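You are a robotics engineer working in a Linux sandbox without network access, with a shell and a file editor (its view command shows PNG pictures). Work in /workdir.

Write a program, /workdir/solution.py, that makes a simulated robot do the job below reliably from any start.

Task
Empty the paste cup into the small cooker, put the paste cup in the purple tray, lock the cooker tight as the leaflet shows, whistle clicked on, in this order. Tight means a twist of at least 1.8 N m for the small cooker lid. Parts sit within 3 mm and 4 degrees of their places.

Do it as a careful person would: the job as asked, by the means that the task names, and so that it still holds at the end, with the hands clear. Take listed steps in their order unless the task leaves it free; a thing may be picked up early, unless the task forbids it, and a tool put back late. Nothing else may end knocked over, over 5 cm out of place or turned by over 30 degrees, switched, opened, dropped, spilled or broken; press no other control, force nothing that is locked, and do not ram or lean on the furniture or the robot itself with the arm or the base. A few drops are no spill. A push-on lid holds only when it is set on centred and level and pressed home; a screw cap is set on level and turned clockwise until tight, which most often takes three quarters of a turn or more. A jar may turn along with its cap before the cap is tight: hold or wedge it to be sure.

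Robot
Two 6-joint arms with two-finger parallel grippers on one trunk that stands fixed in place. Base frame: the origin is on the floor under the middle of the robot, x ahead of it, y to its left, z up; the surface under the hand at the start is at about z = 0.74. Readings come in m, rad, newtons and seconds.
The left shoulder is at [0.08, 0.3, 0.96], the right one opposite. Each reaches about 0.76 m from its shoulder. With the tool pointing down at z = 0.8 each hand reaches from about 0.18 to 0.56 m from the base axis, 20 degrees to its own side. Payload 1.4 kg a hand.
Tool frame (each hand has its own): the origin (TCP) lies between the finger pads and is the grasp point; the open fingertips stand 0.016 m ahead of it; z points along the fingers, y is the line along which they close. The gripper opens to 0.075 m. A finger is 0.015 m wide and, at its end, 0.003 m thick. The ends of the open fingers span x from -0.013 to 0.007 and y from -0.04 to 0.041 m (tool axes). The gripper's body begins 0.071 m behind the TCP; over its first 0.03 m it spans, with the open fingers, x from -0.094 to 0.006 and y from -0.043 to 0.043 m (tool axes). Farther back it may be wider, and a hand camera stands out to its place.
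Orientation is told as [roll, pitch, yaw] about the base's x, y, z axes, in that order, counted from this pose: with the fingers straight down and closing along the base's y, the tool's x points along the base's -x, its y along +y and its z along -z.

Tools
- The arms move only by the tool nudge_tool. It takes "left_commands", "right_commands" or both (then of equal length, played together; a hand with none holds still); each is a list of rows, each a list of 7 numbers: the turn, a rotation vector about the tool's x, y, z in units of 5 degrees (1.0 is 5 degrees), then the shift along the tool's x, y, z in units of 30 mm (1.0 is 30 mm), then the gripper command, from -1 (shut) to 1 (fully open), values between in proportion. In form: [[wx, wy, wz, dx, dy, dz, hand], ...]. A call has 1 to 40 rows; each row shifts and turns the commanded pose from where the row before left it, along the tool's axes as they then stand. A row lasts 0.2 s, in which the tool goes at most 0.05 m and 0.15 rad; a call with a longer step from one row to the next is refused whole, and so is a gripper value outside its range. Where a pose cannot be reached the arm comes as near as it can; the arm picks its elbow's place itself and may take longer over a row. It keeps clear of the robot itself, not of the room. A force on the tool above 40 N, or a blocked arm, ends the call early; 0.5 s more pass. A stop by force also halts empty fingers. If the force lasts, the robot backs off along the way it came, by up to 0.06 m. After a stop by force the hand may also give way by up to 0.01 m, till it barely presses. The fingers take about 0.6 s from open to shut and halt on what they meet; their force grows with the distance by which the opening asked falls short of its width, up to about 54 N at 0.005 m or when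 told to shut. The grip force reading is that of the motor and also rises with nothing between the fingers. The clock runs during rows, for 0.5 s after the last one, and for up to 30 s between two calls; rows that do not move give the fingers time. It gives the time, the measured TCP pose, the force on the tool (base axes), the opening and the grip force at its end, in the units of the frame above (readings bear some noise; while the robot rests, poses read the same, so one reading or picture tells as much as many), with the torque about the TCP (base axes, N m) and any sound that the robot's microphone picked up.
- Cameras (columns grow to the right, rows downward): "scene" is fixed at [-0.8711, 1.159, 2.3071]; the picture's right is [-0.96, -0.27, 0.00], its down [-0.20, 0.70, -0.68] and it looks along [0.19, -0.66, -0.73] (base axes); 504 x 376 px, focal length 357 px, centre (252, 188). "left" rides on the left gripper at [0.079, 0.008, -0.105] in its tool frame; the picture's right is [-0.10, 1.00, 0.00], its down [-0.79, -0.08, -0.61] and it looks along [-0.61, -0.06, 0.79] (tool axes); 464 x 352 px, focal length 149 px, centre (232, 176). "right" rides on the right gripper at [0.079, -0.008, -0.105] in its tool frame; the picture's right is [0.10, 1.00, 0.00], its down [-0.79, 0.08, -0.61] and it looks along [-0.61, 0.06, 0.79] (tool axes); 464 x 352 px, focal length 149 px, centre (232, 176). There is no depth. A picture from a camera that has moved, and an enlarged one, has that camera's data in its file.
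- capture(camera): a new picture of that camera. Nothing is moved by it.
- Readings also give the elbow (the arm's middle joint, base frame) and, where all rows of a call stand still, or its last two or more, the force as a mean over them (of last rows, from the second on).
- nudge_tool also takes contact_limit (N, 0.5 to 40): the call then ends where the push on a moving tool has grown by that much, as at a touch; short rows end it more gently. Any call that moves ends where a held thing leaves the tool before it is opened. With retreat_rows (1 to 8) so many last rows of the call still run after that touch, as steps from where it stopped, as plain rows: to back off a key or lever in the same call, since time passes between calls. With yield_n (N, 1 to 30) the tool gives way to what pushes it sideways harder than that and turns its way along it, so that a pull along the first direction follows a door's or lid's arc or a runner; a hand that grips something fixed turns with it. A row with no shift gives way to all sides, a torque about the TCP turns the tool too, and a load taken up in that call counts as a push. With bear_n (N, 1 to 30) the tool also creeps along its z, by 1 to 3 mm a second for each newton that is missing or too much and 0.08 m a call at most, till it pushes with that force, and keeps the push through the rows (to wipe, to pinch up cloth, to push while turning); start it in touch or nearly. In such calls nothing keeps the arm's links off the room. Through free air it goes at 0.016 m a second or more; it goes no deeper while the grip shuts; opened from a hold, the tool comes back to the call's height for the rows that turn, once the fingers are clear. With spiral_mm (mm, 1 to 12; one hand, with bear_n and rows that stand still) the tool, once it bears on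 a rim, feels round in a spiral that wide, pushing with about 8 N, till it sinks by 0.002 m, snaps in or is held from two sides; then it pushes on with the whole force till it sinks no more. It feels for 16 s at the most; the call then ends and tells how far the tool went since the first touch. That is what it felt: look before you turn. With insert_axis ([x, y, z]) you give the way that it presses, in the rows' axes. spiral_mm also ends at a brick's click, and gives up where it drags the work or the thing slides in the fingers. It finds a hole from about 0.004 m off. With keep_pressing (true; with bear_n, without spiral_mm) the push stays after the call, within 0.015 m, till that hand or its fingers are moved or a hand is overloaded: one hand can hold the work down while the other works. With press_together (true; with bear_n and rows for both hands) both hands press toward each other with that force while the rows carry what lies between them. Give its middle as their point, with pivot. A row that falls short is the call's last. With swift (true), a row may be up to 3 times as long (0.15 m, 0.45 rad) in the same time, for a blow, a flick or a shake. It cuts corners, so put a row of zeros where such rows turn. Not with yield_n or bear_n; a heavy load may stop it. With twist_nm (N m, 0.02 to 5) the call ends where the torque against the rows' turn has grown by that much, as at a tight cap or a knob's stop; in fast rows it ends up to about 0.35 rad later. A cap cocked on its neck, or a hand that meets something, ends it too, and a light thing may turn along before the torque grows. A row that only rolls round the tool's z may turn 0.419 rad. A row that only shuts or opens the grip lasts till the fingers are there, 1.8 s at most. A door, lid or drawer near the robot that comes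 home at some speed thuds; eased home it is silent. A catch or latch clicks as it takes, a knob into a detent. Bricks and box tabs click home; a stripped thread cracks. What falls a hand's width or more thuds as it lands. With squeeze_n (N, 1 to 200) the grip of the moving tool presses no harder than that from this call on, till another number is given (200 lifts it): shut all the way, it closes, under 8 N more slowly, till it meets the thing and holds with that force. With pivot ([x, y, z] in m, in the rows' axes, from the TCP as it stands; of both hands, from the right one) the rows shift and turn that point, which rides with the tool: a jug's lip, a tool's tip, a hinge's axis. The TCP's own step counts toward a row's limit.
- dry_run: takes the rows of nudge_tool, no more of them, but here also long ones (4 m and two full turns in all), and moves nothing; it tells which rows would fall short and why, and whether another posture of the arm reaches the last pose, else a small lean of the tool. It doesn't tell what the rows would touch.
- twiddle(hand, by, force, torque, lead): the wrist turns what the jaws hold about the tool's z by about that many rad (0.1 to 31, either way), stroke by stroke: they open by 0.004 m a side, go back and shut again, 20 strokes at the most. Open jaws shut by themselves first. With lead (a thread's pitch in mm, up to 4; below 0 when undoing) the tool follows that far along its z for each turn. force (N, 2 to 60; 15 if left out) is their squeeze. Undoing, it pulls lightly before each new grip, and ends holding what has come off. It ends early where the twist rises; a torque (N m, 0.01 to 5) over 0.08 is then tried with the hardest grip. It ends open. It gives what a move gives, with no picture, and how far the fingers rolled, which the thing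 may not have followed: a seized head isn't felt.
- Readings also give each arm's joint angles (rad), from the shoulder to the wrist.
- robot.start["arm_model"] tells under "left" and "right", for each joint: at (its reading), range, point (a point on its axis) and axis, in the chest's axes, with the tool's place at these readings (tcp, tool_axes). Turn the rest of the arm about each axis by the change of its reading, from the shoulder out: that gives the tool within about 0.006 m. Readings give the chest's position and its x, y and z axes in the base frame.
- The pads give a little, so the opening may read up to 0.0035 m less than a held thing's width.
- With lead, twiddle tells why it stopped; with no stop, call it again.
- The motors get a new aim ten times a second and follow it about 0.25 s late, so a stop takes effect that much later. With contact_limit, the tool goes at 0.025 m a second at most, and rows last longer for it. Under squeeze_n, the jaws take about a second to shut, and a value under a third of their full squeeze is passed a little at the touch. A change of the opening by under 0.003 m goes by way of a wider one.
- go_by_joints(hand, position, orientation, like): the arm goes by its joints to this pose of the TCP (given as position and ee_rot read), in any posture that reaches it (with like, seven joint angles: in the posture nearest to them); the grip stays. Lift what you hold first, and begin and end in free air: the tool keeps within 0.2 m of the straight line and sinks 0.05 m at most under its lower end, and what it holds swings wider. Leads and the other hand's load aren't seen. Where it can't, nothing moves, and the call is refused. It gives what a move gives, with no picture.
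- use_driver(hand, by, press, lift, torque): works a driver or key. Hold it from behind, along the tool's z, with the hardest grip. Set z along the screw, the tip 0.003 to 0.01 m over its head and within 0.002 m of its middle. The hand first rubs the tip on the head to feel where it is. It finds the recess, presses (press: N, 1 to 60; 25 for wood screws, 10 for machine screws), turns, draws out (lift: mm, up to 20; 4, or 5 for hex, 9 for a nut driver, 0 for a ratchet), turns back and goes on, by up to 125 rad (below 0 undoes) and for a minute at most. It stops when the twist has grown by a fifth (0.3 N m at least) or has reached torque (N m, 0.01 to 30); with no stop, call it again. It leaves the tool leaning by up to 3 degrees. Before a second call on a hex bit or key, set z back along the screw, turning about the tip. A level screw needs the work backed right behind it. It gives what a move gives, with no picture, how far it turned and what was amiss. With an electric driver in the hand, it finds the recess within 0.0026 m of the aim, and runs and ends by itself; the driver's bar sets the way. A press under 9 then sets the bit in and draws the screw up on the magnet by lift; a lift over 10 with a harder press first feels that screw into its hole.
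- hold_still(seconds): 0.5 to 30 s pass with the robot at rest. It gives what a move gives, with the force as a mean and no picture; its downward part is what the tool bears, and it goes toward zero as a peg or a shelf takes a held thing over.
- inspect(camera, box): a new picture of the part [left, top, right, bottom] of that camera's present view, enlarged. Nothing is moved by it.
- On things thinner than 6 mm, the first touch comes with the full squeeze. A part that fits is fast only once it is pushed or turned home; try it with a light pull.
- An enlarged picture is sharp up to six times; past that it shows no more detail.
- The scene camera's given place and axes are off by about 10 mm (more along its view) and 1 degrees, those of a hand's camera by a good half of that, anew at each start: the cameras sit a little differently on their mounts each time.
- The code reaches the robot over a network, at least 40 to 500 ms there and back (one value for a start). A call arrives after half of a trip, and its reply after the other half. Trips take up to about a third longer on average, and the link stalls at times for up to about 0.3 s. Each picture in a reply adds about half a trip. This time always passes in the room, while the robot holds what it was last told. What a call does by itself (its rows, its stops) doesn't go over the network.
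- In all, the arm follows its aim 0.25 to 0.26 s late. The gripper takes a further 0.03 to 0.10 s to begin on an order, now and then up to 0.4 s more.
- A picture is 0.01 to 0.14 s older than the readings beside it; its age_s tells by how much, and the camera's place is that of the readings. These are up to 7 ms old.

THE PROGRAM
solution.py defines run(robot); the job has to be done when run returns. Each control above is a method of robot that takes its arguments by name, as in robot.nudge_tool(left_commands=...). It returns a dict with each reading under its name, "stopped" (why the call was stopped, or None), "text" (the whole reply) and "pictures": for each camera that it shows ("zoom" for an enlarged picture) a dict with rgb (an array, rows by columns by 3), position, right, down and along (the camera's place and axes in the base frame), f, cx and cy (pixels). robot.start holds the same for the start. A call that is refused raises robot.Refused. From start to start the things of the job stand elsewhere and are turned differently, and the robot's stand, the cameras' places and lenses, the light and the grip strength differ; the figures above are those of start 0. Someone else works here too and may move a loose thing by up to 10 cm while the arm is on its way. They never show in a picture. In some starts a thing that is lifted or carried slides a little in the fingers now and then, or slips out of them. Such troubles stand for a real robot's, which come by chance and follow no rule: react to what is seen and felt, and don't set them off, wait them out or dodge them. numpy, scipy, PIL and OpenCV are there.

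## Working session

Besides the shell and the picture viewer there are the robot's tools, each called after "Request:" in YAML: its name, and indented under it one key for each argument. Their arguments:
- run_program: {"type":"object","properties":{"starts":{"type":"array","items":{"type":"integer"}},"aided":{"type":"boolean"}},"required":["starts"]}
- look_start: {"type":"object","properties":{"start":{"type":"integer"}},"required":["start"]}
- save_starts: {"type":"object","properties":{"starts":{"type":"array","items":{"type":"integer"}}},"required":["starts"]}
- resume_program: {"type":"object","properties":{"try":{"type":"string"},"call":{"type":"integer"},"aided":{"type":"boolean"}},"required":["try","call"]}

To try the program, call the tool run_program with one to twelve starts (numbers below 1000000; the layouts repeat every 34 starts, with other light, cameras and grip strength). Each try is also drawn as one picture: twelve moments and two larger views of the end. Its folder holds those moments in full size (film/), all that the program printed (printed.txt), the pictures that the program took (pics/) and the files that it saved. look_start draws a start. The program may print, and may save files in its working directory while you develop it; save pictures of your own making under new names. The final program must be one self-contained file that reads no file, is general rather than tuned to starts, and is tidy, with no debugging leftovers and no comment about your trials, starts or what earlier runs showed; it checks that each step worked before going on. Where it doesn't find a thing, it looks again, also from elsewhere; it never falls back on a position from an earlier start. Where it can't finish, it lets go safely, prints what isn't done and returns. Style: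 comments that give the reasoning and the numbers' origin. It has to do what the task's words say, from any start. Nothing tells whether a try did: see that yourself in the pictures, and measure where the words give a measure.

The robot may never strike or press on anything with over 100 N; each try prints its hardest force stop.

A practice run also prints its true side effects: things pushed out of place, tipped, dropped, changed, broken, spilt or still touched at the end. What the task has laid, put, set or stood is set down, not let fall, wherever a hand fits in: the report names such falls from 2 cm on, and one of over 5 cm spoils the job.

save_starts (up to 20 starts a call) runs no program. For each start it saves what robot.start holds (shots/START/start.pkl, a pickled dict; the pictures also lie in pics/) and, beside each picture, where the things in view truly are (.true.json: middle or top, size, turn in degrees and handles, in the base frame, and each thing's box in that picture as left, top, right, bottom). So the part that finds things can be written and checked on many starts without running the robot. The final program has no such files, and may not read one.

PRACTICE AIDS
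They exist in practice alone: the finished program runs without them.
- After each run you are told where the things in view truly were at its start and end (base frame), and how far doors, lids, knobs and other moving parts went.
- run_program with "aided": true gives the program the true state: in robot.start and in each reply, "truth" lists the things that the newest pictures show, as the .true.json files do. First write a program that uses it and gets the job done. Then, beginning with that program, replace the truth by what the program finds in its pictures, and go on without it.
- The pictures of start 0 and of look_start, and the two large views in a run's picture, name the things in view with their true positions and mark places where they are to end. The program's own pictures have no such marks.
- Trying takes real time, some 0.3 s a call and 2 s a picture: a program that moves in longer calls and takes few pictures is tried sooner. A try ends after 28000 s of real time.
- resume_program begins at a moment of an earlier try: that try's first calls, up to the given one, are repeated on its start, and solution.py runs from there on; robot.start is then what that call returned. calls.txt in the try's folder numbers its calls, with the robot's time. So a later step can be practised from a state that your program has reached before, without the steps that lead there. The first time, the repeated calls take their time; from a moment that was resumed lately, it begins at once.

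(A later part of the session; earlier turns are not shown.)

```bash
cd /workdir && cat src/40_vision.py
```

```text
# -------------------------------------------------------------------- vision

class Picture:
    """A hand camera's picture, its colour features, and the parts of it that the arms cover."""

    def __init__(self, data, arm, arms):
        self.arm, self.focal, self.centre = arm, data["f"], np.array([data["cx"], data["cy"]])
        rgb = data["rgb"].astype(np.float32)
        self.size = np.array(rgb.shape[1::-1])
        self.colour = cv2.GaussianBlur(rgb / 255, (0, 0), 0.7)
        # Log ratios of the channels do not change with brightness; the added 12 calms the noise in the dark.
        # Wood has red/blue near e^0.8 and red/green near e^0.45; a colour cast moves these by about 0.1.
        red, green, blue = np.moveaxis(np.log(cv2.GaussianBlur(rgb, (0, 0), 0.8) + 12), -1, 0)
        greenish, bright = green - (red + blue) / 2, np.maximum(np.maximum(red, green), blue)
        grey = np.clip((0.5 - np.hypot(red - blue, 1.7 * greenish)) / 0.35, 0, 1)
        yellow = (greenish - 0.1) / 0.2
        self.features = np.clip(np.dstack([
            grey, (blue - green - 0.08) / 0.25, yellow, np.maximum(grey, yellow), (red - green - 0.6) / 0.3,
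            (5.3 - bright) / 1.3, grey * (bright - 4.5) / 0.5, np.maximum(grey, (4.6 - bright) / 0.6), 0 * grey]), 0, 1)
        self.free = np.ones(rgb.shape[:2], np.uint8)
        for each in arms:
            for part in arm_parts(each, each.q, each.width)[:4 if each is arm else None]:
                self.cover(part, 0.002 if each is arm else 0.008)

    def cover(self, part, margin):
        corners = np.array(list(itertools.product((-0.75, 0.75), repeat=3)))
        points = (part[:, None, :3] + (part[:, None, 3:] + margin) * corners).reshape(-1, 3)
        pixels, depth = self.project(invert(self.arm.camera()), points)
        if (depth > 0.02).sum() > 2:
            cv2.fillConvexPoly(self.free, cv2.convexHull(pixels[depth > 0.02].astype(np.int32)), 0)

    def project(self, view, points):
        """Pixels and depths of points; `view` is their frame as seen from the camera."""
        points = place(view, points)
        depth = points[..., 2]
        return self.centre + self.focal * points[..., :2] / np.maximum(depth, 0.005)[..., None], depth

    def index(self, pixels):
        column, row = np.moveaxis(np.clip(pixels, 0, self.size - 1).astype(int), -1, 0)
        return row, column

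    def shows(self, pixels, masked=True):
        inside = ((pixels > 2) & (pixels < self.size - 2)).all(-1)
        return inside & (self.free[self.index(pixels)] > 0) if masked else inside

    def feature(self, pixels, which):
        return self.features[(*self.index(pixels), np.asarray(which, int))]

    def spot_score(self, view, spots):
        """How well the colours fit a thing at each of many places; zero where too little of it shows."""
        score, enough = 0, True
        for which, points, weight in spots:
            pixels, _ = self.project(view, points)
            shown = self.shows(pixels)
            score = score + weight * (self.feature(pixels, which) * shown).sum(-1) / np.maximum(shown.sum(-1), 1)
            enough = enough & (shown.mean(-1) > 0.55)
        return score * enough

    def contrast(self, view, rows, wide=1.0):
        """How much more of its feature lies inside each edge point than outside it."""
        step = rows[:, 3:6] * rows[:, 10:] * wide
        inner, outer = (self.project(view, rows[:, :3] + way * step)[0] for way in (-1, 1))
        change = length(self.colour[self.index(inner)] - self.colour[self.index(outer)])
        return self.feature(inner, rows[:, 9]) - self.feature(outer, rows[:, 9]) + np.minimum(change, 0.25)

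    def find_edges(self, view, rows, reach, count):
        """The clearest edges that cross the outline's normals within `reach` pixels.

        Gives the outline's pixels and normals, and for each edge its offset and a quality from 0 to 1.
        """
        pixels, _ = self.project(view, rows[:, :3])
        outward, along = (self.project(view, rows[:, :3] + 1e-4 * rows[:, k:k + 3])[0] - pixels for k in (3, 6))
        along = unit(along)
        normal = along[:, ::-1] * [1, -1]
        normal *= np.sign((normal * outward).sum(1))[:, None]
        way = np.arange(-reach - 2, reach + 2.01, 0.5)
        line = pixels[:, None] + way[:, None] * normal[:, None]
        # Three lines side by side calm the grain and blur the edges that run askew.
        colour = np.mean([cv2.remap(self.colour, (line + side * along[:, None] - 0.5).astype(np.float32), None,
                                    cv2.INTER_LINEAR, borderMode=cv2.BORDER_REPLICATE) for side in (-1.5, 0, 1.5)], 0)
        slope = length(colour[:, 2:] - colour[:, :-2])
        before, here, after = slope[:, 2:-4], slope[:, 3:-3], slope[:, 4:-2]
        feature = self.feature(line, rows[:, 9:10])
        likely = np.clip(0.35 + 0.25 * (rows[:, 9:10] == ANY) + 2 * (feature[:, :-8] - feature[:, 8:]), 0.1, 1)
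        quality = np.minimum(np.sqrt(here / 0.06), 1) * likely * (here >= np.maximum(before, after)) * (here > 0.015)
        offset = way[4:-4] + 0.25 * (before - after) / np.minimum(before - 2 * here + after, -1e-9)
        best = np.argsort(-quality, axis=1)[:, :count]
        return pixels, normal, *(np.take_along_axis(values, best, 1) for values in (offset, quality))

    def slopes(self, view, rows, normal):
        """How many pixels each outline point goes along its normal for small moves of the thing."""
        pixels, _ = self.project(view @ small_move(1e-6 * np.eye(7, 6)), rows[:, :3])
        return ((pixels[:6] - pixels[6]) * normal).sum(-1).T / 1e-6

    def noise(self, view, rows):
        """The expected miss of each outline point in pixels: edges are good to 0.3 px, and shapes to 0.3 mm."""
        return np.hypot(0.3, 0.0003 * self.focal / self.project(view, rows[:, :3])[1])


def nearest(offset, quality, guess, width):
    """For guessed offsets of the outline points: the edge that suits each best, and how well it does."""
    suits = quality * np.exp(-0.5 * ((offset - guess[..., None]) / width[:, None])**2)
    return offset[np.arange(len(offset)), suits.argmax(-1)], suits.max(-1)


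def adjoint(pose):
    """Turns a small move in the pose's own axes into spin and velocity at the base origin."""
    axes = pose[:3, :3]
    return np.hstack([screws(axes.T, origin(pose)), np.vstack([0 * axes, axes])])


def spread(tilt, yaw, sideways, height):
    """A pose's standard deviations, from degrees and mm."""
    return np.array([tilt * DEG, tilt * DEG, yaw * DEG, sideways / 1000, sideways / 1000, height / 1000])


def slip(swing, slide, firm=0.3):
    """Standard deviations in tool axes for a held thing, which mostly swings (degrees) and slides (mm) on the pads."""
    return np.r_[np.array([firm, 1, firm]) * swing * DEG, np.array([1, firm / 2, 1]) * slide / 1000]


DRIFT = 0.15 * DEG  # of a joint's error over a move of one rad, as the cameras measure it
EVIDENCE = 60.0  # the log likelihood of an outline that lies on clear edges all round
DOUBT = 5.0  # and what must be gained before a thing is believed to have shifted


class World:
    """What is known of the things and of the arms' errors: one Kalman filter.

    The motors' readings are off by degrees, but the things have known sizes and stand on a level table.
    So each picture tells both where a thing is and how the camera, and with it the hand, truly stands.
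    """

    def __init__(self, motors):
        self.robot, self.arms = motors.robot, motors.arms
        self.things = make_things()
        self.tray, self.pot, self.lid, self.cup, self.gasket, self.whistle, self.posts, self.leaflet = self.things
        keys = [*self.things, *itertools.product(self.arms, ("joints", "foot", "mount"))]
        self.slot = {key: slice(6 * i, 6 * i + 6) for i, key in enumerate(keys)}
        self.cov = np.zeros((6 * len(keys), 6 * len(keys)))
        self.random = np.random.default_rng(0)
        self.lenses = motors.robot.start["pictures"]
        self.area = None  # corners of a part of the table that is known to be there
        for arm in self.arms:
            # The stated errors: 2 to 6 degrees for the hand, mostly from the wrist; about 5 mm and 0.5 degrees
            # for its camera. Yet the fingertips start only some millimetres off, so the errors cancel there.
            both = np.r_[self.slot[arm, "joints"], self.slot[arm, "foot"]]
            alone = np.r_[np.array([0.4, 1.0, 0.7, 3.2, 1.5, 3.0]) * DEG, spread(0.8, 0, 15, 8) + 1e-6]
            tip = (adjoint(invert(arm.tool())) @ self.motion(arm))[3:, both]
            self.cov[np.ix_(both, both)] = np.linalg.inv(np.diag(alone**-2) + tip.T @ tip / 0.0035**2)
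            self.loosen((arm, "mount"), spread(0.4, 0.4, 3.5, 6))

    def held(self, arm):
        return next((thing for thing in self.things if thing.parent is arm), None)

    def loosen(self, key, deviation):
        """Add to the uncertainty of a part of the state; a thing's is given in base axes, or if held in the tool's."""
        root = np.diag(deviation)
        if isinstance(key, Thing):
            root = adjoint(invert(key.pose if key.holder() else attitude(key.world()))) @ root
            root[2] *= key.turns  # a round thing's spin neither shows nor matters
        self.cov[self.slot[key], self.slot[key]] += root @ root.T

    def put(self, thing, pose, deviation, parent=None):
        """Start a thing's estimate anew at a pose in the base frame."""
        thing.parent, thing.pose = parent, np.eye(4)
        thing.pose = invert(thing.world()) @ pose
        self.cov[self.slot[thing]] = self.cov[:, self.slot[thing]] = 0
        self.loosen(thing, deviation)

    def couple(self, pose, angle):
        """The lid is on, at a pose and some angle short of locked. It now places the pot, which it mostly hides."""
        self.put(self.lid, upright(*origin(pose)[:2], TABLE + LID_SEAT, heading(pose)), spread(0.3, 3, 4, 0.5))
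        self.put(self.pot, self.lid.pose @ upright(0, 0, -LID_SEAT, -angle), spread(0, 3, 0.3, 0.3), self.lid)

    def motion(self, body):
        """How an arm's tool or a thing moves with each number of the state."""
        motion = np.zeros((6, len(self.cov)))
        if isinstance(body, Arm):
            motion[:, self.slot[body, "joints"]] = body.screws()
            motion[:, self.slot[body, "foot"]] = adjoint(body.foot)
        elif body is not None:
            motion = self.motion(body.parent)
            if body in self.slot:
                motion[:, self.slot[body]] = adjoint(body.world())
        return motion

    def view_motion(self, arm, thing):
        """How a thing moves before a camera with each number of the state, in the thing's own axes."""
        camera = self.motion(arm)
        camera[:, self.slot[arm, "mount"]] = adjoint(arm.camera())
        return adjoint(invert(thing.world())) @ (self.motion(thing) - camera)

    def view_cov(self, arm, thing):
        motion = self.view_motion(arm, thing)
        return motion @ self.cov @ motion.T

    def state(self):
        return [(arm.offset, arm.foot, arm.mount) for arm in self.arms], [thing.pose for thing in self.things]

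    def set_state(self, state, change=None):
        change = np.zeros(len(self.cov)) if change is None else change
        for arm, (offset, foot, mount) in zip(self.arms, state[0]):
            offset = offset + change[self.slot[arm, "joints"]]
            arm.q, arm.offset = arm.q + offset - arm.offset, offset
            arm.foot = foot @ small_move(change[self.slot[arm, "foot"]])
            arm.mount = mount @ small_move(change[self.slot[arm, "mount"]])
        for thing, pose in zip(self.things, state[1]):
            thing.pose = None if pose is None else pose @ small_move(change[self.slot[thing]])

    def visible(self, picture, thing, pose):
        """The outline rows of a thing at a pose that nothing hides, and their share of all rows."""
        eye = origin(picture.arm.camera())
        rows = thing.outline(place(invert(pose), eye[None])[0])
        if thing.parent is self.lid and thing is self.pot:
            rows = rows[rows[:, 2] < LID_SEAT]
        pixels, depth = picture.project(invert(picture.arm.camera()) @ pose, rows[:, :3])
        shown = picture.shows(pixels, masked=bool(thing.solids)) & (depth > 0.02)
        points = place(pose, rows[:, :3])
        towards = (eye - points) / length(eye - points)[:, None]
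        rays = points[:, None] + towards[:, None] * np.r_[0.006:0.06:0.004, 0.06:0.2:0.008][:, None]
        front = ((eye - rays) * towards[:, None]).sum(-1) > 0
        for other in self.things if thing.solids else ():
            if other.pose is not None and other.edges and other is not self.tray:
                gap = other.distance(place(invert(pose if other is thing else other.world()), rays))
                shown &= ~(front & (gap < (-0.002 if other is thing else 0.001))).any(1)
        return rows[shown], shown.mean()

    def match(self, picture, thing, pose, cov):
        """Search near a pose for the one whose outline lies on edges best. Gives it and its log likelihood."""
        values, axes = np.linalg.eigh(cov)
        scale, best = axes * np.sqrt(np.maximum(values, 0)), np.zeros(6)  # moves count in units of the expected error
        for scatter in (1.2, 0.3):
            moved = pose @ small_move(scale @ best)
            rows, share = self.visible(picture, thing, moved)
            if share < 0.2:
                return pose, 0.0
            view, rows = invert(picture.arm.camera()) @ moved, rows[::1 + len(rows) // 150]
            noise, slopes = picture.noise(view, rows), picture.slopes(view, rows, picture.find_edges(view, rows, 1, 1)[1])
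            slopes = slopes @ scale
            reach = min(2.5 * scatter * length(slopes).max() + 3 * noise.max(), 60)
            offset, quality = picture.find_edges(view, rows, reach, 8)[2:]
            offset = offset + (slopes @ best)[:, None]
            # Many random starts are drawn onto the nearest edges, and the worse half is dropped each time.
            tries = best + scatter * np.insert(self.random.normal(size=(511, 6)), 0, 0, axis=0)
            for count, wide in zip((128, 64, 32, 16, 8, 4, 2, 1), (5, 4, 3, 3, 2, 2, 1.6, 1.6)):
                width = wide * noise + 0.02 * (wide - 1.6) * reach
                target, suits = nearest(offset, quality, tries @ slopes.T, width)
                scores = EVIDENCE * suits.mean(1) - length(tries)**2 / 2
                keep = np.argsort(-scores)[:count]
                pull = slopes.T * (EVIDENCE / len(rows) * suits[keep] / width**2)[:, None]
                tries = np.linalg.solve(np.eye(6) + pull @ slopes, pull @ target[keep, :, None])[..., 0]
            best = tries[0]
        return pose @ small_move(scale @ best), scores.max()

    def fit(self, picture, thing, pose, least=(0.42, 0.08)):
        """Update the filter from the edges along a thing's outline at `pose`.

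        Gives the share of the outline that fits; or zero, and changes nothing, if that share, or its
        product with the contrast, is below the `least`.
        """
        arm, state, change = picture.arm, self.state(), np.zeros(len(self.cov))
        rows, _ = self.visible(picture, thing, pose)
        view = invert(arm.camera()) @ pose
        if len(rows) < 14:
            return 0.0
        noise = picture.noise(view, rows)
        for _ in range(3):
            pixels, normal, offset, quality = picture.find_edges(view, rows, 5 * noise.max(), 4)
            offset, suits = nearest(offset, quality, 0 * noise, 2 * noise)
            pixels = pixels + offset[:, None] * normal
            # Neighbouring points err alike, so a thing counts as 30 points at most, and all of its edges
            # may lie a little too far out together.
            weight = suits / noise**2 * min(1, 30 / len(rows))
            weights = np.diag(weight) - np.outer(weight, weight) / (weight.sum() + 1 / noise.mean()**2)
            for _ in range(2):
                view = invert(arm.camera()) @ thing.world()
                misses = ((pixels - picture.project(view, rows[:, :3])[0]) * normal).sum(1)
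                slopes = picture.slopes(view, rows, normal) @ self.view_motion(arm, thing)
                gain = np.linalg.solve(np.eye(len(change)) + self.cov @ slopes.T @ weights @ slopes, self.cov)
                change = gain @ slopes.T @ weights @ (misses + slopes @ change)
                self.set_state(state, change)
            view = invert(arm.camera()) @ thing.world()
        # Body and handle must each fit, else a thing that was turned would pass for unchanged.
        support, contrast = (suits > 0.05) & (abs(offset) < 2.5 * noise), picture.contrast(view, rows)
        far = (length(rows[:, :2]) > 0.095) & thing.turns
        fits = all(support[part].mean() > least[0] and support[part].mean() * contrast[part].mean() > least[1]
                   for part in (far, ~far) if part.sum() > 10)
        surprise = change @ np.linalg.pinv(self.cov, hermitian=True, rcond=1e-12) @ change
        self.note = [(round(support[part].mean(), 2), round(contrast[part].mean(), 2)) for part in (~far, far) if part.sum() > 10], round(surprise)  #DEV
        if not fits or surprise > 40:  # six free numbers should give about 6
            self.set_state(state)
            return 0.0
        self.cov = (gain + gain.T) / 2
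        return support.mean()

    def shoot(self, arm, box=None):
        reply = self.robot.capture(camera=arm.name) if box is None else self.robot.inspect(camera=arm.name, box=box)
        for each in self.arms:
            # The errors change somewhat with the posture, and a joint that has moved may lie elsewhere in its play.
            drift = DRIFT * np.sqrt(min(each.travel.max(), 1.5))
            self.loosen((each, "joints"), np.hypot(drift, 0.7 * np.minimum(each.travel, PLAY)))
            each.travel = np.zeros(6)
        return Picture(next(iter(reply["pictures"].values())), arm, self.arms)

    def calibrate(self, arm):
        """Measure the camera's mount from the outline of the open fingers."""
        picture, fingers = self.shoot(arm, [116, 120, 348, 296]), make_fingers(arm)
        pose, _ = self.match(picture, fingers, fingers.world(), self.view_cov(arm, fingers))
        return self.fit(picture, fingers, pose)

    def frame(self, arm, things):
        """The part of a camera's view that holds some things, enlarged four times at the most."""
        lens = self.lenses[arm.name]
        points = np.vstack([place(invert(arm.camera()) @ thing.world(), thing.skin) for thing in things])
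        pixels = [lens["cx"], lens["cy"]] + lens["f"] * points[:, :2] / np.maximum(points[:, 2:], 0.03)
        size = np.array(lens["rgb"].shape[1::-1])
        low, high = np.clip([pixels.min(0) - 14, pixels.max(0) + 14], 0, size)
        half = size * np.clip(((high - low) / size).max(), 0.25, 1) / 2
        middle = np.clip((low + high) / 2, half, size - half)
        return [int(corner) for corner in (*(middle - half), *(middle + half))]

    def track(self, picture, thing, slacks):
        """Measure a thing close to where it is believed to be, allowing it each of some ever larger shifts.

        A larger shift is believed only if the outline then fits clearly better.
        """
        cov, options = self.cov, []
        for rank, slack in enumerate(slacks):
            self.cov = cov.copy()
            self.loosen(thing, slack)
            pose, score = self.match(picture, thing, thing.world(), self.view_cov(picture.arm, thing))
            options.append((score - DOUBT * rank, pose, self.cov))
        self.scores = [round(option[0] + DOUBT * rank) for rank, option in enumerate(options)]  #DEV
        _, pose, self.cov = max(options, key=lambda option: option[0])
        if self.fit(picture, thing, pose):
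            return True
        self.cov = cov
        return False

    def floor(self, pose):
        """The height of the table or of the tray's floor under a pose."""
        inside = self.tray.pose is not None and (abs(origin(invert(self.tray.world()) @ pose)[:2]) < TRAY_HALF).all()
        return TABLE + TRAY_FLOOR * inside

    def candidates(self, picture, thing, stances, spots):
        """The few places and stances at which the colours fit a thing best; close to its last place, if it has one."""
        camera, xs, ys = picture.arm.camera(), np.arange(0.15, 0.85, 0.006), np.arange(-0.8, 0.75, 0.006)
        feet, eye = shift(xs[:, None], ys, TABLE), origin(camera)
        # Seen more than about 50 degrees off the vertical, things are too flat to tell apart.
        near = length(origin(feet @ stances[0]) - eye) < (1.6 if thing.edges else 2.2) * (eye[2] - TABLE)
        if thing.pose is not None:
            near &= length(origin(feet - thing.world())[..., :2]) < 0.25
        views, each = invert(camera) @ feet[near], np.zeros((len(stances), *near.shape), np.float32)
        for scores, stance in zip(each, stances):
            scores[near] = picture.spot_score(views @ stance, spots)
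        scores, found = each.max(0), []
        peaks = np.argwhere((scores == cv2.dilate(scores, np.ones((11, 11)))) & (scores > 0.2))
        for i, j in sorted(peaks, key=lambda peak: -scores[tuple(peak)])[:8]:
            stance = stances[each[:, i, j].argmax()]
            # The leaflet's drawings can look like the things, so what is seen against it does not count.
            top = origin(feet[i, j] @ stance @ shift(z=0 if thing.turns else thing.skin[:, 2].max()))
            sight = eye + (top - eye) * np.linspace(0.5, (eye[2] - TABLE) / (eye[2] - top[2]), 30)[:, None]
            if self.leaflet.pose is None or self.leaflet.distance(place(invert(self.leaflet.pose), sight)).min() > 0.002:
                found.append((scores[i, j], feet[i, j], stance))
        return [(foot, stance) for score, foot, stance in found[:3] if score > found[0][0] - 0.25]

    def guesses(self, picture, thing):
        """Rough poses of a thing in a picture, each with how far it may be from resting just so."""
        height = GASKET_REST * (thing is self.gasket) + LID_SEAT * (thing is self.pot.parent)
        # All else stands level on its floor, but the gasket may be on its posts, off them, or askew.
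        play = spread(1.5, 0, 0, 6) if thing is self.gasket else spread(0.2, 0, 0, 0.3)
        found = [(foot @ stance, play) for foot, stance in self.candidates(picture, thing, shift(z=[height]), thing.spots)]
        odd = self.candidates(picture, thing, thing.stances, thing.side or thing.spots) if thing.handled else []
        for foot, stance in odd:
            if thing.side:  # the colours tell its heading poorly, and it may rest on its body or tip toward its top
                found += [(foot @ turn(2, yaw * DEG) @ stance, spread(5, 12, 4, 2)) for yaw in (0, 35, -35, 180)]
            else:
                found.append((foot @ stance, spread(3.5, 0, 0, 8)))
        camera = picture.arm.camera()
        for pose, play in found:
            if thing.side:
                pose = shift(z=self.floor(pose) - TABLE) @ pose
            if thing.turns:
                turned = pose @ turn(2, np.arange(0, 360, 4) * DEG)
                outlines = [thing.outline(origin(eye)) for eye in invert(turned) @ camera]
                pose = turned[np.argmax([
                    picture.contrast(view, rows, 1.5) @ picture.shows(picture.project(view, rows[:, :3])[0])
                    for view, rows in zip(invert(camera) @ turned, outlines)])]
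            yield pose, play

    def detect(self, picture, thing):
        """Search the whole picture for a thing and start its estimate anew. Most of it has to show."""
        before, found = (thing.pose, thing.parent, self.cov.copy()), []
        for guess, play in list(self.guesses(picture, thing)):
            self.put(thing, guess, np.zeros(6))
            if not thing.edges:
                return True
            axes = adjoint(attitude(guess))
            cov = axes @ self.view_cov(picture.arm, thing) @ axes.T
            cov[3:5], cov[:, 3:5] = 0, 0  # the search has already taken up the camera's sideways error
            cov += np.diag((play + spread(0, 4, 12 if thing is self.tray else 7, 0))**2)
            pose, evidence = self.match(picture, thing, guess, axes.T @ cov @ axes)
            rows, share = self.visible(picture, thing, pose)
            if share > 0.2:
                contrast = picture.contrast(invert(picture.arm.camera()) @ pose, rows).mean()
                found.append((contrast + evidence / EVIDENCE, contrast, pose, guess, play))
        self.scores = [(round(f[0] - f[1], 2), round(f[1], 2), round(lean(f[3]) / DEG)) for f in found]  #DEV
        _, contrast, pose, guess, play = max(found, key=lambda each: each[0], default=[0] * 5)
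        if contrast > (0.8 if thing is self.tray else 0.35):
            # What the match has changed in height and tilt is the camera's error rather than the thing's.
            rest = upright(*origin(pose)[:2], guess[2, 3], heading(pose @ invert(guess))) @ attitude(guess)
            self.put(thing, rest, play + spread(0, 10, 50, 0))
            rows, share = self.visible(picture, thing, pose)
            whole = share > 0.55 and (not thing.turns or (rows[:, 0] > 0.095).sum() > 14)
            # The best of a whole picture fits by chance to some degree, so a new find must fit well.
            if whole and self.fit(picture, thing, pose, (0.62, 0.22)):
                thing.fallen |= bool(lean(rest) > 60 * DEG)
                return True
        thing.pose, thing.parent, self.cov = before
        return False

    def find(self, picture, thing):
        """Measure a thing if it is as it was or has shifted a little; else, if it should show, search for it."""
        if thing.pose is None:
            return self.detect(picture, thing)
        if thing.holder():
            return self.track(picture, thing, [slip(0.7, 0.3), slip(4, 3), slip(12, 9)])
        share = self.visible(picture, thing, thing.world())[1]
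        if share < 0.2:
            return False
        if thing.parent is self.lid:  # the pot can only turn under it, and the whistle sits on its axis
            return self.track(picture, thing, [spread(0, 0.5, 0, 0), spread(0, 6, 0, 0)])
        slacks = [spread(0, 0.3, 0.4, 0), spread(0.5, 4, 5, 0.5)][:1 + (share > 0.45)]
        return self.track(picture, thing, slacks) or share > 0.45 and self.detect(picture, thing)
```

```bash
cd /workdir && cat src/50_plan.py
```

```text
# ------------------------------------------------------------------ planning

ROOM = 0.010  # least clearance at the work, about twice the calibrated error of the hand
TRANSIT = 0.025  # least clearance on the way, where the soft arm strays more
SHY = 0.04  # more between the arms, since the robot's own guard halts them up to 6 cm apart
SLACK = 3.5 * DEG  # kept from the joints' limits, for friction lag and later corrections
RISE = np.array([0, 0.025, 0.06])  # every grasp and every place is entered from above, through these heights
ALL_ROUND = np.arange(0, 360, 10) * DEG
SHELF = [Block((-0.3, 0.15), (-0.38, 0.38), 0, 0.93), Drum(0.06, 0, 2)]  # the robot's own shelf and mast

PUSH_POINT = np.array([-0.006, 0, 0.015])  # the shut fingertips' corner that meets a handle's side
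PUSH_HEIGHT = {1: 0.076, -1: LID_SEAT + 0.017}  # low on the pot's handle and on the lid's, as pushing fingers ride up
TWIST = 2.6  # N m; the 1.8 that are asked, and a margin for the joints' friction in the reading
LOCK_STEP = 3 * DEG  # 1 cm at the handles' ends, over which the soft arms gain about 5 N
LOCK_TURN = 36.5 * DEG  # from setting the lid on to its stop, where the handles are in line


class Hold:
    """How a thing is held.

    `tools` are tool poses in its frame, each with a merit. The jaws come with `opening` and stop at
    `width`. `allowed` is the error that the grasp bears, in mm: along the hand, along the jaws, and upward.
    """

    def __init__(self, tools, merit, opening, width, allowed, yaws=ALL_ROUND):
        self.tools = turn(2, yaws) @ tools[:, None]  # a round thing may be held from any side
        self.merit, self.opening, self.width = np.asarray(merit, float), opening, width
        self.allowed, self.yaws = allowed, yaws


class Goal:
    """Poses at which a thing may be set down, each with a merit, relative to the thing that is to bear it.

    A close fit has an `entry`: the height above the seat at which the thing must be centred.
    """

    def __init__(self, support, poses, merit=0.0, entry=None):
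        self.support, self.poses, self.merit, self.entry = support, poses, merit + np.zeros(len(poses)), entry

    def frame(self):
        return np.eye(4) if self.support is None else self.support.world()


def make_holds(world):
    """The hand leans outward, since that adds reach and brings the work into its camera's view.

    Tilts are in degrees. The cup's and the whistle's odd ones are for picking them up when they have fallen over.
    """
    cup, rim, lid, knob = (np.array(tilts) for tilts in (
        (25, 35, 45, 55, -40, -52, -70, -90, 90, 110, 130), (38, 38, 26, 26, 46, 46), (20, 32, 8, -6, 20, 32, 8, 41),
        (40, 28, 48, -42, -55, -72, -90, 65, 78, 92, 108, 122, 136)))
    # The gasket is pinched across its section, the fingertips' lower corner level with its underside.
    corner = 0.016 * np.cos(rim * DEG) + 0.006 * np.sin(rim * DEG)
    by_the_ends = shift(z=0.0155) @ turn(0, np.array([90, -90]) * DEG)
    sides, backward = np.array([1, -1] * 3), np.repeat([0, 1], 4)
    return {
        world.cup: Hold(hand(0, 0, 0.047, 0, cup * DEG), -1.5 * (abs(cup - 40) > 20), OPEN, 0.0535, (2, 3, 4)),
        world.gasket: Hold(hand(GASKET_RADIUS, -0.004 * sides, corner, sides * np.pi / 2, rim * DEG),
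                           -abs(rim - 38) / 50, 0.03, 0.0068, (5, 2, 1.2)),
        # The lid is heavy, so it is held where the handle joins it.
        world.lid: Hold(hand(0.105, 0, 0.031 + 0.002 * (lid > 40), np.pi * (1 - backward), lid * DEG),
                        -abs(lid - 20) / 80 - 0.15 * backward, 0.07, 0.0386, (3, 2, 2), yaws=np.zeros(1)),
        world.whistle: Hold(np.vstack([hand(0, 0, np.where(knob > 60, 0.009, 0.02), 0, knob * DEG), by_the_ends]),
                            np.r_[-np.minimum(abs(knob - 40) / 50, 1), -1, -1], 0.048, 0.0272, (1.2, 2.5, 2.5))}


def gap(solid, frame, parts):
    """The least distance from a solid or thing at a frame to each group of balls."""
    return (solid.distance(place(invert(frame), parts[..., :3])) - parts[..., 3]).min(-1)


def gap_between(parts, others):
    apart = cdist(parts.reshape(-1, 4)[:, :3], others[:, :3]) - others[:, 3]
    return (apart.min(1).reshape(parts.shape[:-1]) - parts[..., 3]).min(-1)


class Planner:
    """Chooses among sampled poses by reach and by clearance from all that is known to be there."""

    def __init__(self, world):
        self.world, self.arms, self.holds = world, world.arms, make_holds(world)

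    def other(self, arm):
        return self.arms[arm is self.arms[0]]

    def bulk(self, arm, q):
        """An arm and what it holds, as balls."""
        parts, thing = arm_parts(arm, q, arm.width), self.world.held(arm)
        if thing:
            parts.append(balls(place(arm.tool(q) @ thing.pose, thing.skin), 0.004))
        return np.concatenate(parts, -2)

    def clearance(self, arm, q, width, carried=None, grip=None, touch=(), others=None):
        """The room around an arm in each posture. Fingers and a carried thing may meet the things in `touch`."""
        parts = arm_parts(arm, q, width)
        if grip is not None:
            parts.insert(0, balls(place(arm.tool(q) @ grip, carried.skin), 0.0))
        fine, coarse = np.concatenate(parts[:-6], -2), np.concatenate(parts[-6:], -2)
        whole = np.concatenate(parts[:-3], -2)
        # Fingers go where they are sent more exactly than the wrist does, so they need less room.
        room = np.minimum(fine[..., 2].min(-1) + 0.022, (coarse[..., 2] - coarse[..., 3]).min(-1) - TRAY_FLOOR) - TABLE
        room = np.min([room, *(gap(solid, np.eye(4), whole) for solid in SHELF),
                       gap(Drum(0.07, 0, 1.1), shift(*arm.base[:2]), whole)], axis=0)
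        for thing in self.world.things:
            if thing.pose is not None and thing is not carried and thing.holder() is None:
                room = np.minimum(room, gap(thing, thing.world(), coarse))
                if thing not in touch and (thing.parent or thing) not in touch:
                    room = np.minimum(room, gap(thing, thing.world(), fine) + 0.005)
        if others is not None:
            room = np.minimum(room, gap_between(np.concatenate(parts, -2), others) - SHY)
        return room

    def rate(self, arm, tools, width, carried=None, grip=None, touch=(), others=None, need=ROOM):
        """Scores of up to 2 for moves, whose poses run along the first axis; minus infinity if impossible."""
        q = arm.solve(tools)
        slack, score = arm.slack(q).min(0), np.full(q.shape[1:-1], -np.inf)
        good = (slack > SLACK) & (abs(tools[0, ..., 2, 1]) < 0.45)
        if good.any():
            grip = None if grip is None else np.broadcast_to(grip, tools.shape)[:, good]
            room = self.clearance(arm, q[:, good], width, carried, grip, touch, others).min(0)
            score[good] = np.where(room > need, np.minimum(room / 0.022, 1), -np.inf)
            # Away from the joints' limits, with a straight wrist and with level jaws is best.
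            score[good] += np.minimum(slack[good] / (15 * DEG), 1) - 0.15 * abs(q[0, good, 4])
            score[good] -= 4 * abs(tools[0, good, 2, 1])
        return score

    def access(self, arm, thing, goal, tools=None):
        """For each of a goal's poses and each kind of hold: the best score, and its tool pose in the thing's frame."""
        hold = self.holds[thing]
        tools = hold.tools if tools is None else tools
        moves = shift(z=RISE[:, None, None, None]) @ goal.frame() @ goal.poses[:, None, None] @ tools
        score = self.rate(arm, moves, hold.opening, thing, invert(tools), touch=(goal.support,))
        return score.max(-1) + goal.merit[:, None], tools[np.arange(len(tools)), score.argmax(-1)]

    def grasps(self, arm, thing):
        """For each kind of hold: the best score for a thing where it is, and that tool pose in its frame."""
        hold = self.holds[thing]
        moves = shift(z=RISE[:, None, None]) @ thing.world() @ hold.tools
        # What has fallen may lie in a tight spot, where a light brush of a finger has to be put up with.
        score = self.rate(arm, moves, hold.opening, thing, touch=(thing, thing.parent), need=ROOM * (not thing.fallen))
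        return score.max(-1), hold.tools[np.arange(len(score)), score.argmax(-1)]

    def transfer(self, thing, goal, pour=False):
        """The best arm and hold to take a thing to a goal: (score, arm, tool pose in the thing's frame)."""
        hold, options = self.holds[thing], []
        for arm in self.arms:
            score, tools = self.grasps(arm, thing)
            for kind in np.flatnonzero(np.isfinite(score)):
                end = self.access(arm, thing, goal, hold.tools[kind][None])[0].max(initial=-np.inf)
                if pour:  # a cup that cannot go straight on to the tray will be set down for the other arm
                    end = self.pour(arm, invert(tools[kind]))[0] + max(0.5 * end, -0.3)
                options.append((score[kind] + hold.merit[kind] + end, arm, tools[kind]))
        return max(options, key=lambda option: option[0], default=(-np.inf, None, None))

    def room_at(self, thing, poses):
        """How far a thing would stand from all others at each of some poses; the tray does not count."""
        skins = balls(place(poses, thing.skin), 0.0)
        return np.min([gap(each, each.world(), skins) for each in self.world.things
                       if each not in (thing, self.world.tray) and each.pose is not None and not each.holder()], axis=0)

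    def free_places(self, thing):
        """Places on the table with room for a thing, the nearer the better."""
        world, count = self.world, 300 if thing.turns else 40
        x, y, yaw = world.random.uniform([*world.area[0], 0], [*world.area[1], 2 * np.pi], (10 * count, 3)).T
        spots = upright(x, y, TABLE, yaw)
        if thing.fallen and not thing.full:  # its hold may only allow laying it down, turned another way
            count *= 3
            spots[np.arange(len(spots)) % 3 > 0] @= thing.stances[0]
        # A place is beside the tray, or for a small thing well inside it.
        outside = (abs(place(invert(world.tray.world()) @ spots, thing.skin)[..., :2]) - TRAY_HALF).max(-1)
        inside = (outside.max(1) < -0.03) & (thing is world.whistle)
        spots[inside, 2, 3] += TRAY_FLOOR
        spots = spots[(inside | (outside.min(1) > 0.015)) & (self.room_at(thing, spots) > 0.02)][:count]
        return Goal(None, spots, -length(origin(spots) - origin(thing.world())) - 2 * lean(spots))

    def stopover(self, thing, goal):
        """Free places to set a thing down for a new grasp, from which some hold leads on to the goal."""
        places = self.free_places(thing)
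        merit = np.full(len(places.poses), -np.inf)
        for arm in self.arms:
            onward = self.access(arm, thing, goal)[0].max(0, initial=-np.inf) + self.holds[thing].merit
            good = np.isfinite(onward)
            if good.any():
                here = self.access(arm, thing, places, self.holds[thing].tools[good])[0]
                merit = np.maximum(merit, (here + onward[good]).max(1))
        return Goal(None, places.poses[np.isfinite(merit)], merit[np.isfinite(merit)])

    def tray_places(self):
        """Places for the cup, the better the more room they leave at the things that are handled later."""
        world, (x, y) = self.world, TRAY_HALF - 0.047
        poses = shift(np.linspace(-x, x, 4)[:, None], np.linspace(-y, y, 7), TRAY_FLOOR).reshape(-1, 4, 4)
        spots = world.tray.world() @ poses
        room = self.room_at(world.cup, spots)
        good = (room > 0.012) & (length((origin(spots) - origin(world.gasket.world()))[:, :2]) > GASKET_RADIUS)
        return Goal(world.tray, poses[good], 10 * np.minimum(room[good], 0.06) - 0.6)

    def pour(self, arm, grip):
        """The best way to tip the held cup over the pot: (score, the cup's poses in the pot's frame)."""
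        pot, cup = self.world.pot, self.world.cup
        angle = np.arange(0, 141, 10)[:, None, None] * DEG
        # The lip stays 1 cm short of the pot's axis, as the paste leaves it with some speed.
        tipped = turn(2, ALL_ROUND[:, None]) @ shift(-0.01) @ turn(1, angle) @ shift(-0.028, 0, -0.072) @ turn(2, ALL_ROUND)
        above = pot.world() @ shift(z=0.165) @ tipped @ invert(grip)
        tipped = tipped[:, arm.slack(arm.solve(above[[0, 5, 11]])).min(0) > -5 * DEG]
        if tipped.shape[1] == 0:
            return -np.inf, None
        # It is as low as it can be with cup and hand 15 mm above the plane of the rim.
        body = np.vstack([*hand_parts(self.holds[cup].width), balls(place(grip, cup.skin), 0.0)])
        height = POT_TOP + 0.015 - (place(tipped @ invert(grip), body[:, :3])[..., 2] - body[:, 3]).min(-1)
        tipped = shift(z=height) @ tipped
        q = arm.solve(pot.world() @ tipped @ invert(grip))
        slack = np.minimum.accumulate(arm.slack(q))
        smooth = abs(np.diff(q, axis=0, prepend=q[:1])).max(-1) < 35 * DEG
        room = self.clearance(arm, q, self.holds[cup].width, cup, grip)
        count = np.logical_and.accumulate((slack > 2.5 * DEG) & smooth & (room > ROOM)).sum(0)
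        # The paste runs from 55 degrees on and is out by 110; more tilt clears the last of it.
        score = np.where(count > 11, 0.3 * (count - 12) + np.minimum(slack[11] / (10 * DEG), 1), -np.inf)
        score -= 12 * (height[6:12].max(0) - 0.16)
        best = np.argmax(score)
        return score[best], tipped[:count[best], best]

    def push_poses(self, pot, way, angles, radius, skew, tilt):
        """Tool poses that push, the pot's handle anticlockwise (way 1) or the lid's clockwise (way -1)."""
        tip = turn(2, angles) @ shift(radius, -way * 0.014, PUSH_HEIGHT[way]) @ turn(2, -angles)
        return pot @ tip @ hand(0, 0, 0, way * np.pi / 2 + skew, tilt) @ shift(*-PUSH_POINT)

    def pushers(self, pot):
        """Two arms that can push the handles together, as (arm, way, radius, skew, tilt) each; or None."""
        # With less than 55 degrees of tilt, the wide root of the fingers would meet the other handle.
        skew, tilt = (v.ravel() * DEG for v in np.meshgrid(np.arange(-40, 41, 10), (58, 64)))
        best = -np.inf, None
        for (holder, pusher), radius in itertools.product((self.arms, self.arms[::-1]), (0.195, 0.175, 0.155)):
            ranked = []
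            for arm, way, angles in ((holder, 1, [-9, -9, 3]), (pusher, -1, [38, 38, -5])):
                poses = self.push_poses(pot, way, np.array(angles)[:, None] * DEG, radius, skew, tilt)
                poses[0] = shift(z=0.04) @ poses[0]
                score = self.rate(arm, poses, 0.0, touch=(self.world.pot, self.world.lid)) - abs(skew) - abs(tilt - 58 * DEG)
                force = way * pot[:3, 1] * 1.3 * TWIST / radius
                ranked.append([(score[i], (arm, way, radius, skew[i], tilt[i]), q) for i, q in enumerate(arm.solve(poses[2]))
                               if np.isfinite(score[i]) and arm.slack(q + arm.deflection(q, force, PUSH_POINT)) > 0])
            for a, b in itertools.product(*ranked):
                score = a[0] + b[0] + 20 * (radius - 0.195)
                if score > best[0] and gap_between(np.vstack(arm_parts(holder, a[2], 0.0)[2:]),
                                                   np.vstack(arm_parts(pusher, b[2], 0.0))) > 0.008:
                    best = score, [a[1], b[1]]
        return best[1]

    def aside(self, arm):
        """A posture on the arm's own side: high up if the hand is empty, else so low that a fall does no harm."""
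        thing = self.world.held(arm)
        if thing is None:
            return arm.solve(hand(0.3, 0.48 * arm.side, 1.08, 35 * DEG * arm.side, 20 * DEG))
        x, z, yaw = (v.ravel() for v in np.meshgrid((0.32, 0.4, 0.48), (0.81, 0.86, 0.92, 0.98), ALL_ROUND))
        stance = np.eye(4) if thing.full else attitude(thing.world())
        tools = upright(x, 0.52 * arm.side, z, yaw) @ stance @ invert(thing.pose)
        score = self.rate(arm, tools[None], arm.width, thing, thing.pose, need=TRANSIT)
        return arm.solve(tools[np.argmax(score - 5 * z)])

    def line(self, arm, goal):
        """Joint angles for a straight move of the tool."""
        step = difference(arm.tool(), goal)
        parts = np.linspace(0, 1, int(max(length(step[3:]) / 0.004, length(step[:3]) / 0.03)) + 2)[1:]
        path = arm.solve(arm.tool() @ small_move(parts[:, None] * step))
        if arm.slack(path[-1]) < -0.5 * DEG or abs(np.diff([arm.q, *path], axis=0)).max() > 15 * DEG:
            raise Trouble("a straight move is out of reach")
        return path

    def route(self, arm, goal, detours=True):
        """A free joint path to a posture: direct if possible, else by random points, mostly higher up; or None."""
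        carried, random = self.world.held(arm), self.world.random
        grip, others = carried and carried.pose, self.bulk(self.other(arm), self.other(arm).q)

        def room(q):
            return self.clearance(arm, q, max(arm.width, arm.opening), carried, grip, others=others)

        def spare(q):
            """Room beyond what is needed. Near its ends a path needs little more than they have themselves."""
            away = length(origin(arm.tool(q)) - origin(arm.tool(ends))[:, None])
            return room(q) - np.minimum(TRANSIT, (own[:, None] - 0.002 + 0.15 * away).min(0))

        def leg(a, b):
            path = np.linspace(a, b, int(abs(b - a) @ [25, 25, 20, 10, 10, 4]) + 2)
            if carried and carried.full:  # it has to stay upright
                poses = arm.tool(path) @ grip
                path = arm.solve(upright(*origin(poses).T, heading(poses)) @ invert(grip))
                if arm.slack(path).min() < DEG or abs(np.diff(path, axis=0)).max() > 25 * DEG:
                    return None
            return path if (spare(path) > 0).all() else None

        ends = np.array([arm.q, goal])
        own = room(ends)
        if own[1] < 0.3 * ROOM or arm.slack(goal) < 0:
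            return None
        direct = leg(*ends)
        if direct is not None or not detours:
            return direct
        # Ways grow from both ends until a point is reached from both. The later rounds feel out of tight spots.
        trees = [[end[None]] for end in ends]
        for rank, scatter in enumerate((0.2, 0.5) + (0.08, 0.2, 0.4) * 3):
            if rank < 2:
                middles = arm.q + random.uniform(-0.1, 1.1, (400, 1)) * (goal - arm.q) - 0.25 * SHOULDER
            else:
                middles = random.choice([way[-1] for way in min(trees, key=len)], 120)
            points = middles + scatter * random.normal(size=middles.shape)
            points = points[arm.slack(points) > SLACK]
            points = points[spare(points) > 0.01 * (rank < 2)]
            for point in points[np.argsort(length(points[:, None] - ends).sum(1))][:40]:
                reached = []
                for tree in trees:
                    nearest_way = min(tree, key=lambda way: length(way[-1] - point))
                    for way in tree[:1] + [nearest_way] * (nearest_way is not tree[0]):
                        step = leg(way[-1], point)
                        if step is not None:
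                            reached.append(np.vstack([way, step]))
                            tree.append(reached[-1])
                            break
                if len(reached) == 2:
                    return np.vstack([reached[0], reached[1][::-1]])
        return None

    def viewpoints(self, arm, points, distance, slant, others=None):
        """A few unlike postures from which a camera sees some points, best first, clear of the balls `others`.

        `distance` and `slant` (from the vertical) are those that the line of sight should have.
        """
        middle = (points.min(0) + points.max(0)) / 2
        bearing = np.arctan2(*(middle - arm.base)[1::-1])
        yaw, tilt, far, aside = (v.ravel() for v in np.meshgrid(
            bearing + np.arange(-100, 101, 20) * DEG, np.arange(-5, 56, 10) * DEG, (0.8, 1, 1.25, 1.55), (-0.5, 0, 0.5)))
        # The part of the picture that the fingers leave free is centred 8 degrees off the tool's z.
        sight = vectors(-0.14, aside, 1)
        sight *= (far * distance / length(sight))[:, None]
        tools = hand(*middle, yaw, tilt) @ shift(*-(origin(arm.mount) + sight).T)
        score = self.rate(arm, tools[None], arm.width, others=others, need=TRANSIT)
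        good = np.isfinite(score)
        if not good.any():
            return []
        eyes, seen = origin(tools[good] @ arm.mount)[:, None], place(invert(tools[good] @ arm.mount), points)
        shown = (abs(seen[..., 0]) < 1.3 * seen[..., 2]) & (abs(seen[..., 1] / seen[..., 2] + 0.62) < 0.5)
        rays = points - eyes
        for *centre, radius in () if others is None else others[others[:, 3] > 0.005]:
            along = np.clip(((centre - eyes) * rays).sum(-1) / length(rays)**2, 0, 1)
            shown &= length(eyes + along[..., None] * rays - centre) > radius + 0.008
        line = middle + (eyes - middle) * np.linspace(0.1, 0.7, 13)[:, None]
        for thing in self.world.things:
            if thing.pose is not None and not thing.holder() and gap(thing, thing.world(), balls(points, 0.0)) > 0.001:
                shown &= gap(thing, thing.world(), balls(line, 0.01))[:, None] > 0
        steep = np.arccos((eyes[:, 0, 2] - middle[2]) / (far[good] * distance))
        score = (0.2 * score - abs(np.log(far)) - 0.3 * abs(aside))[good] + 4 * shown.mean(1) - 5 * (steep - slant)**2
        postures, order = [], np.argsort(-score)
        for q in arm.solve(tools[good][order[score[order] > score.max() - 0.8]]):
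            if all(length(q - better) > 0.4 for better in postures):
                postures.append(q)
        return postures[:8]
```

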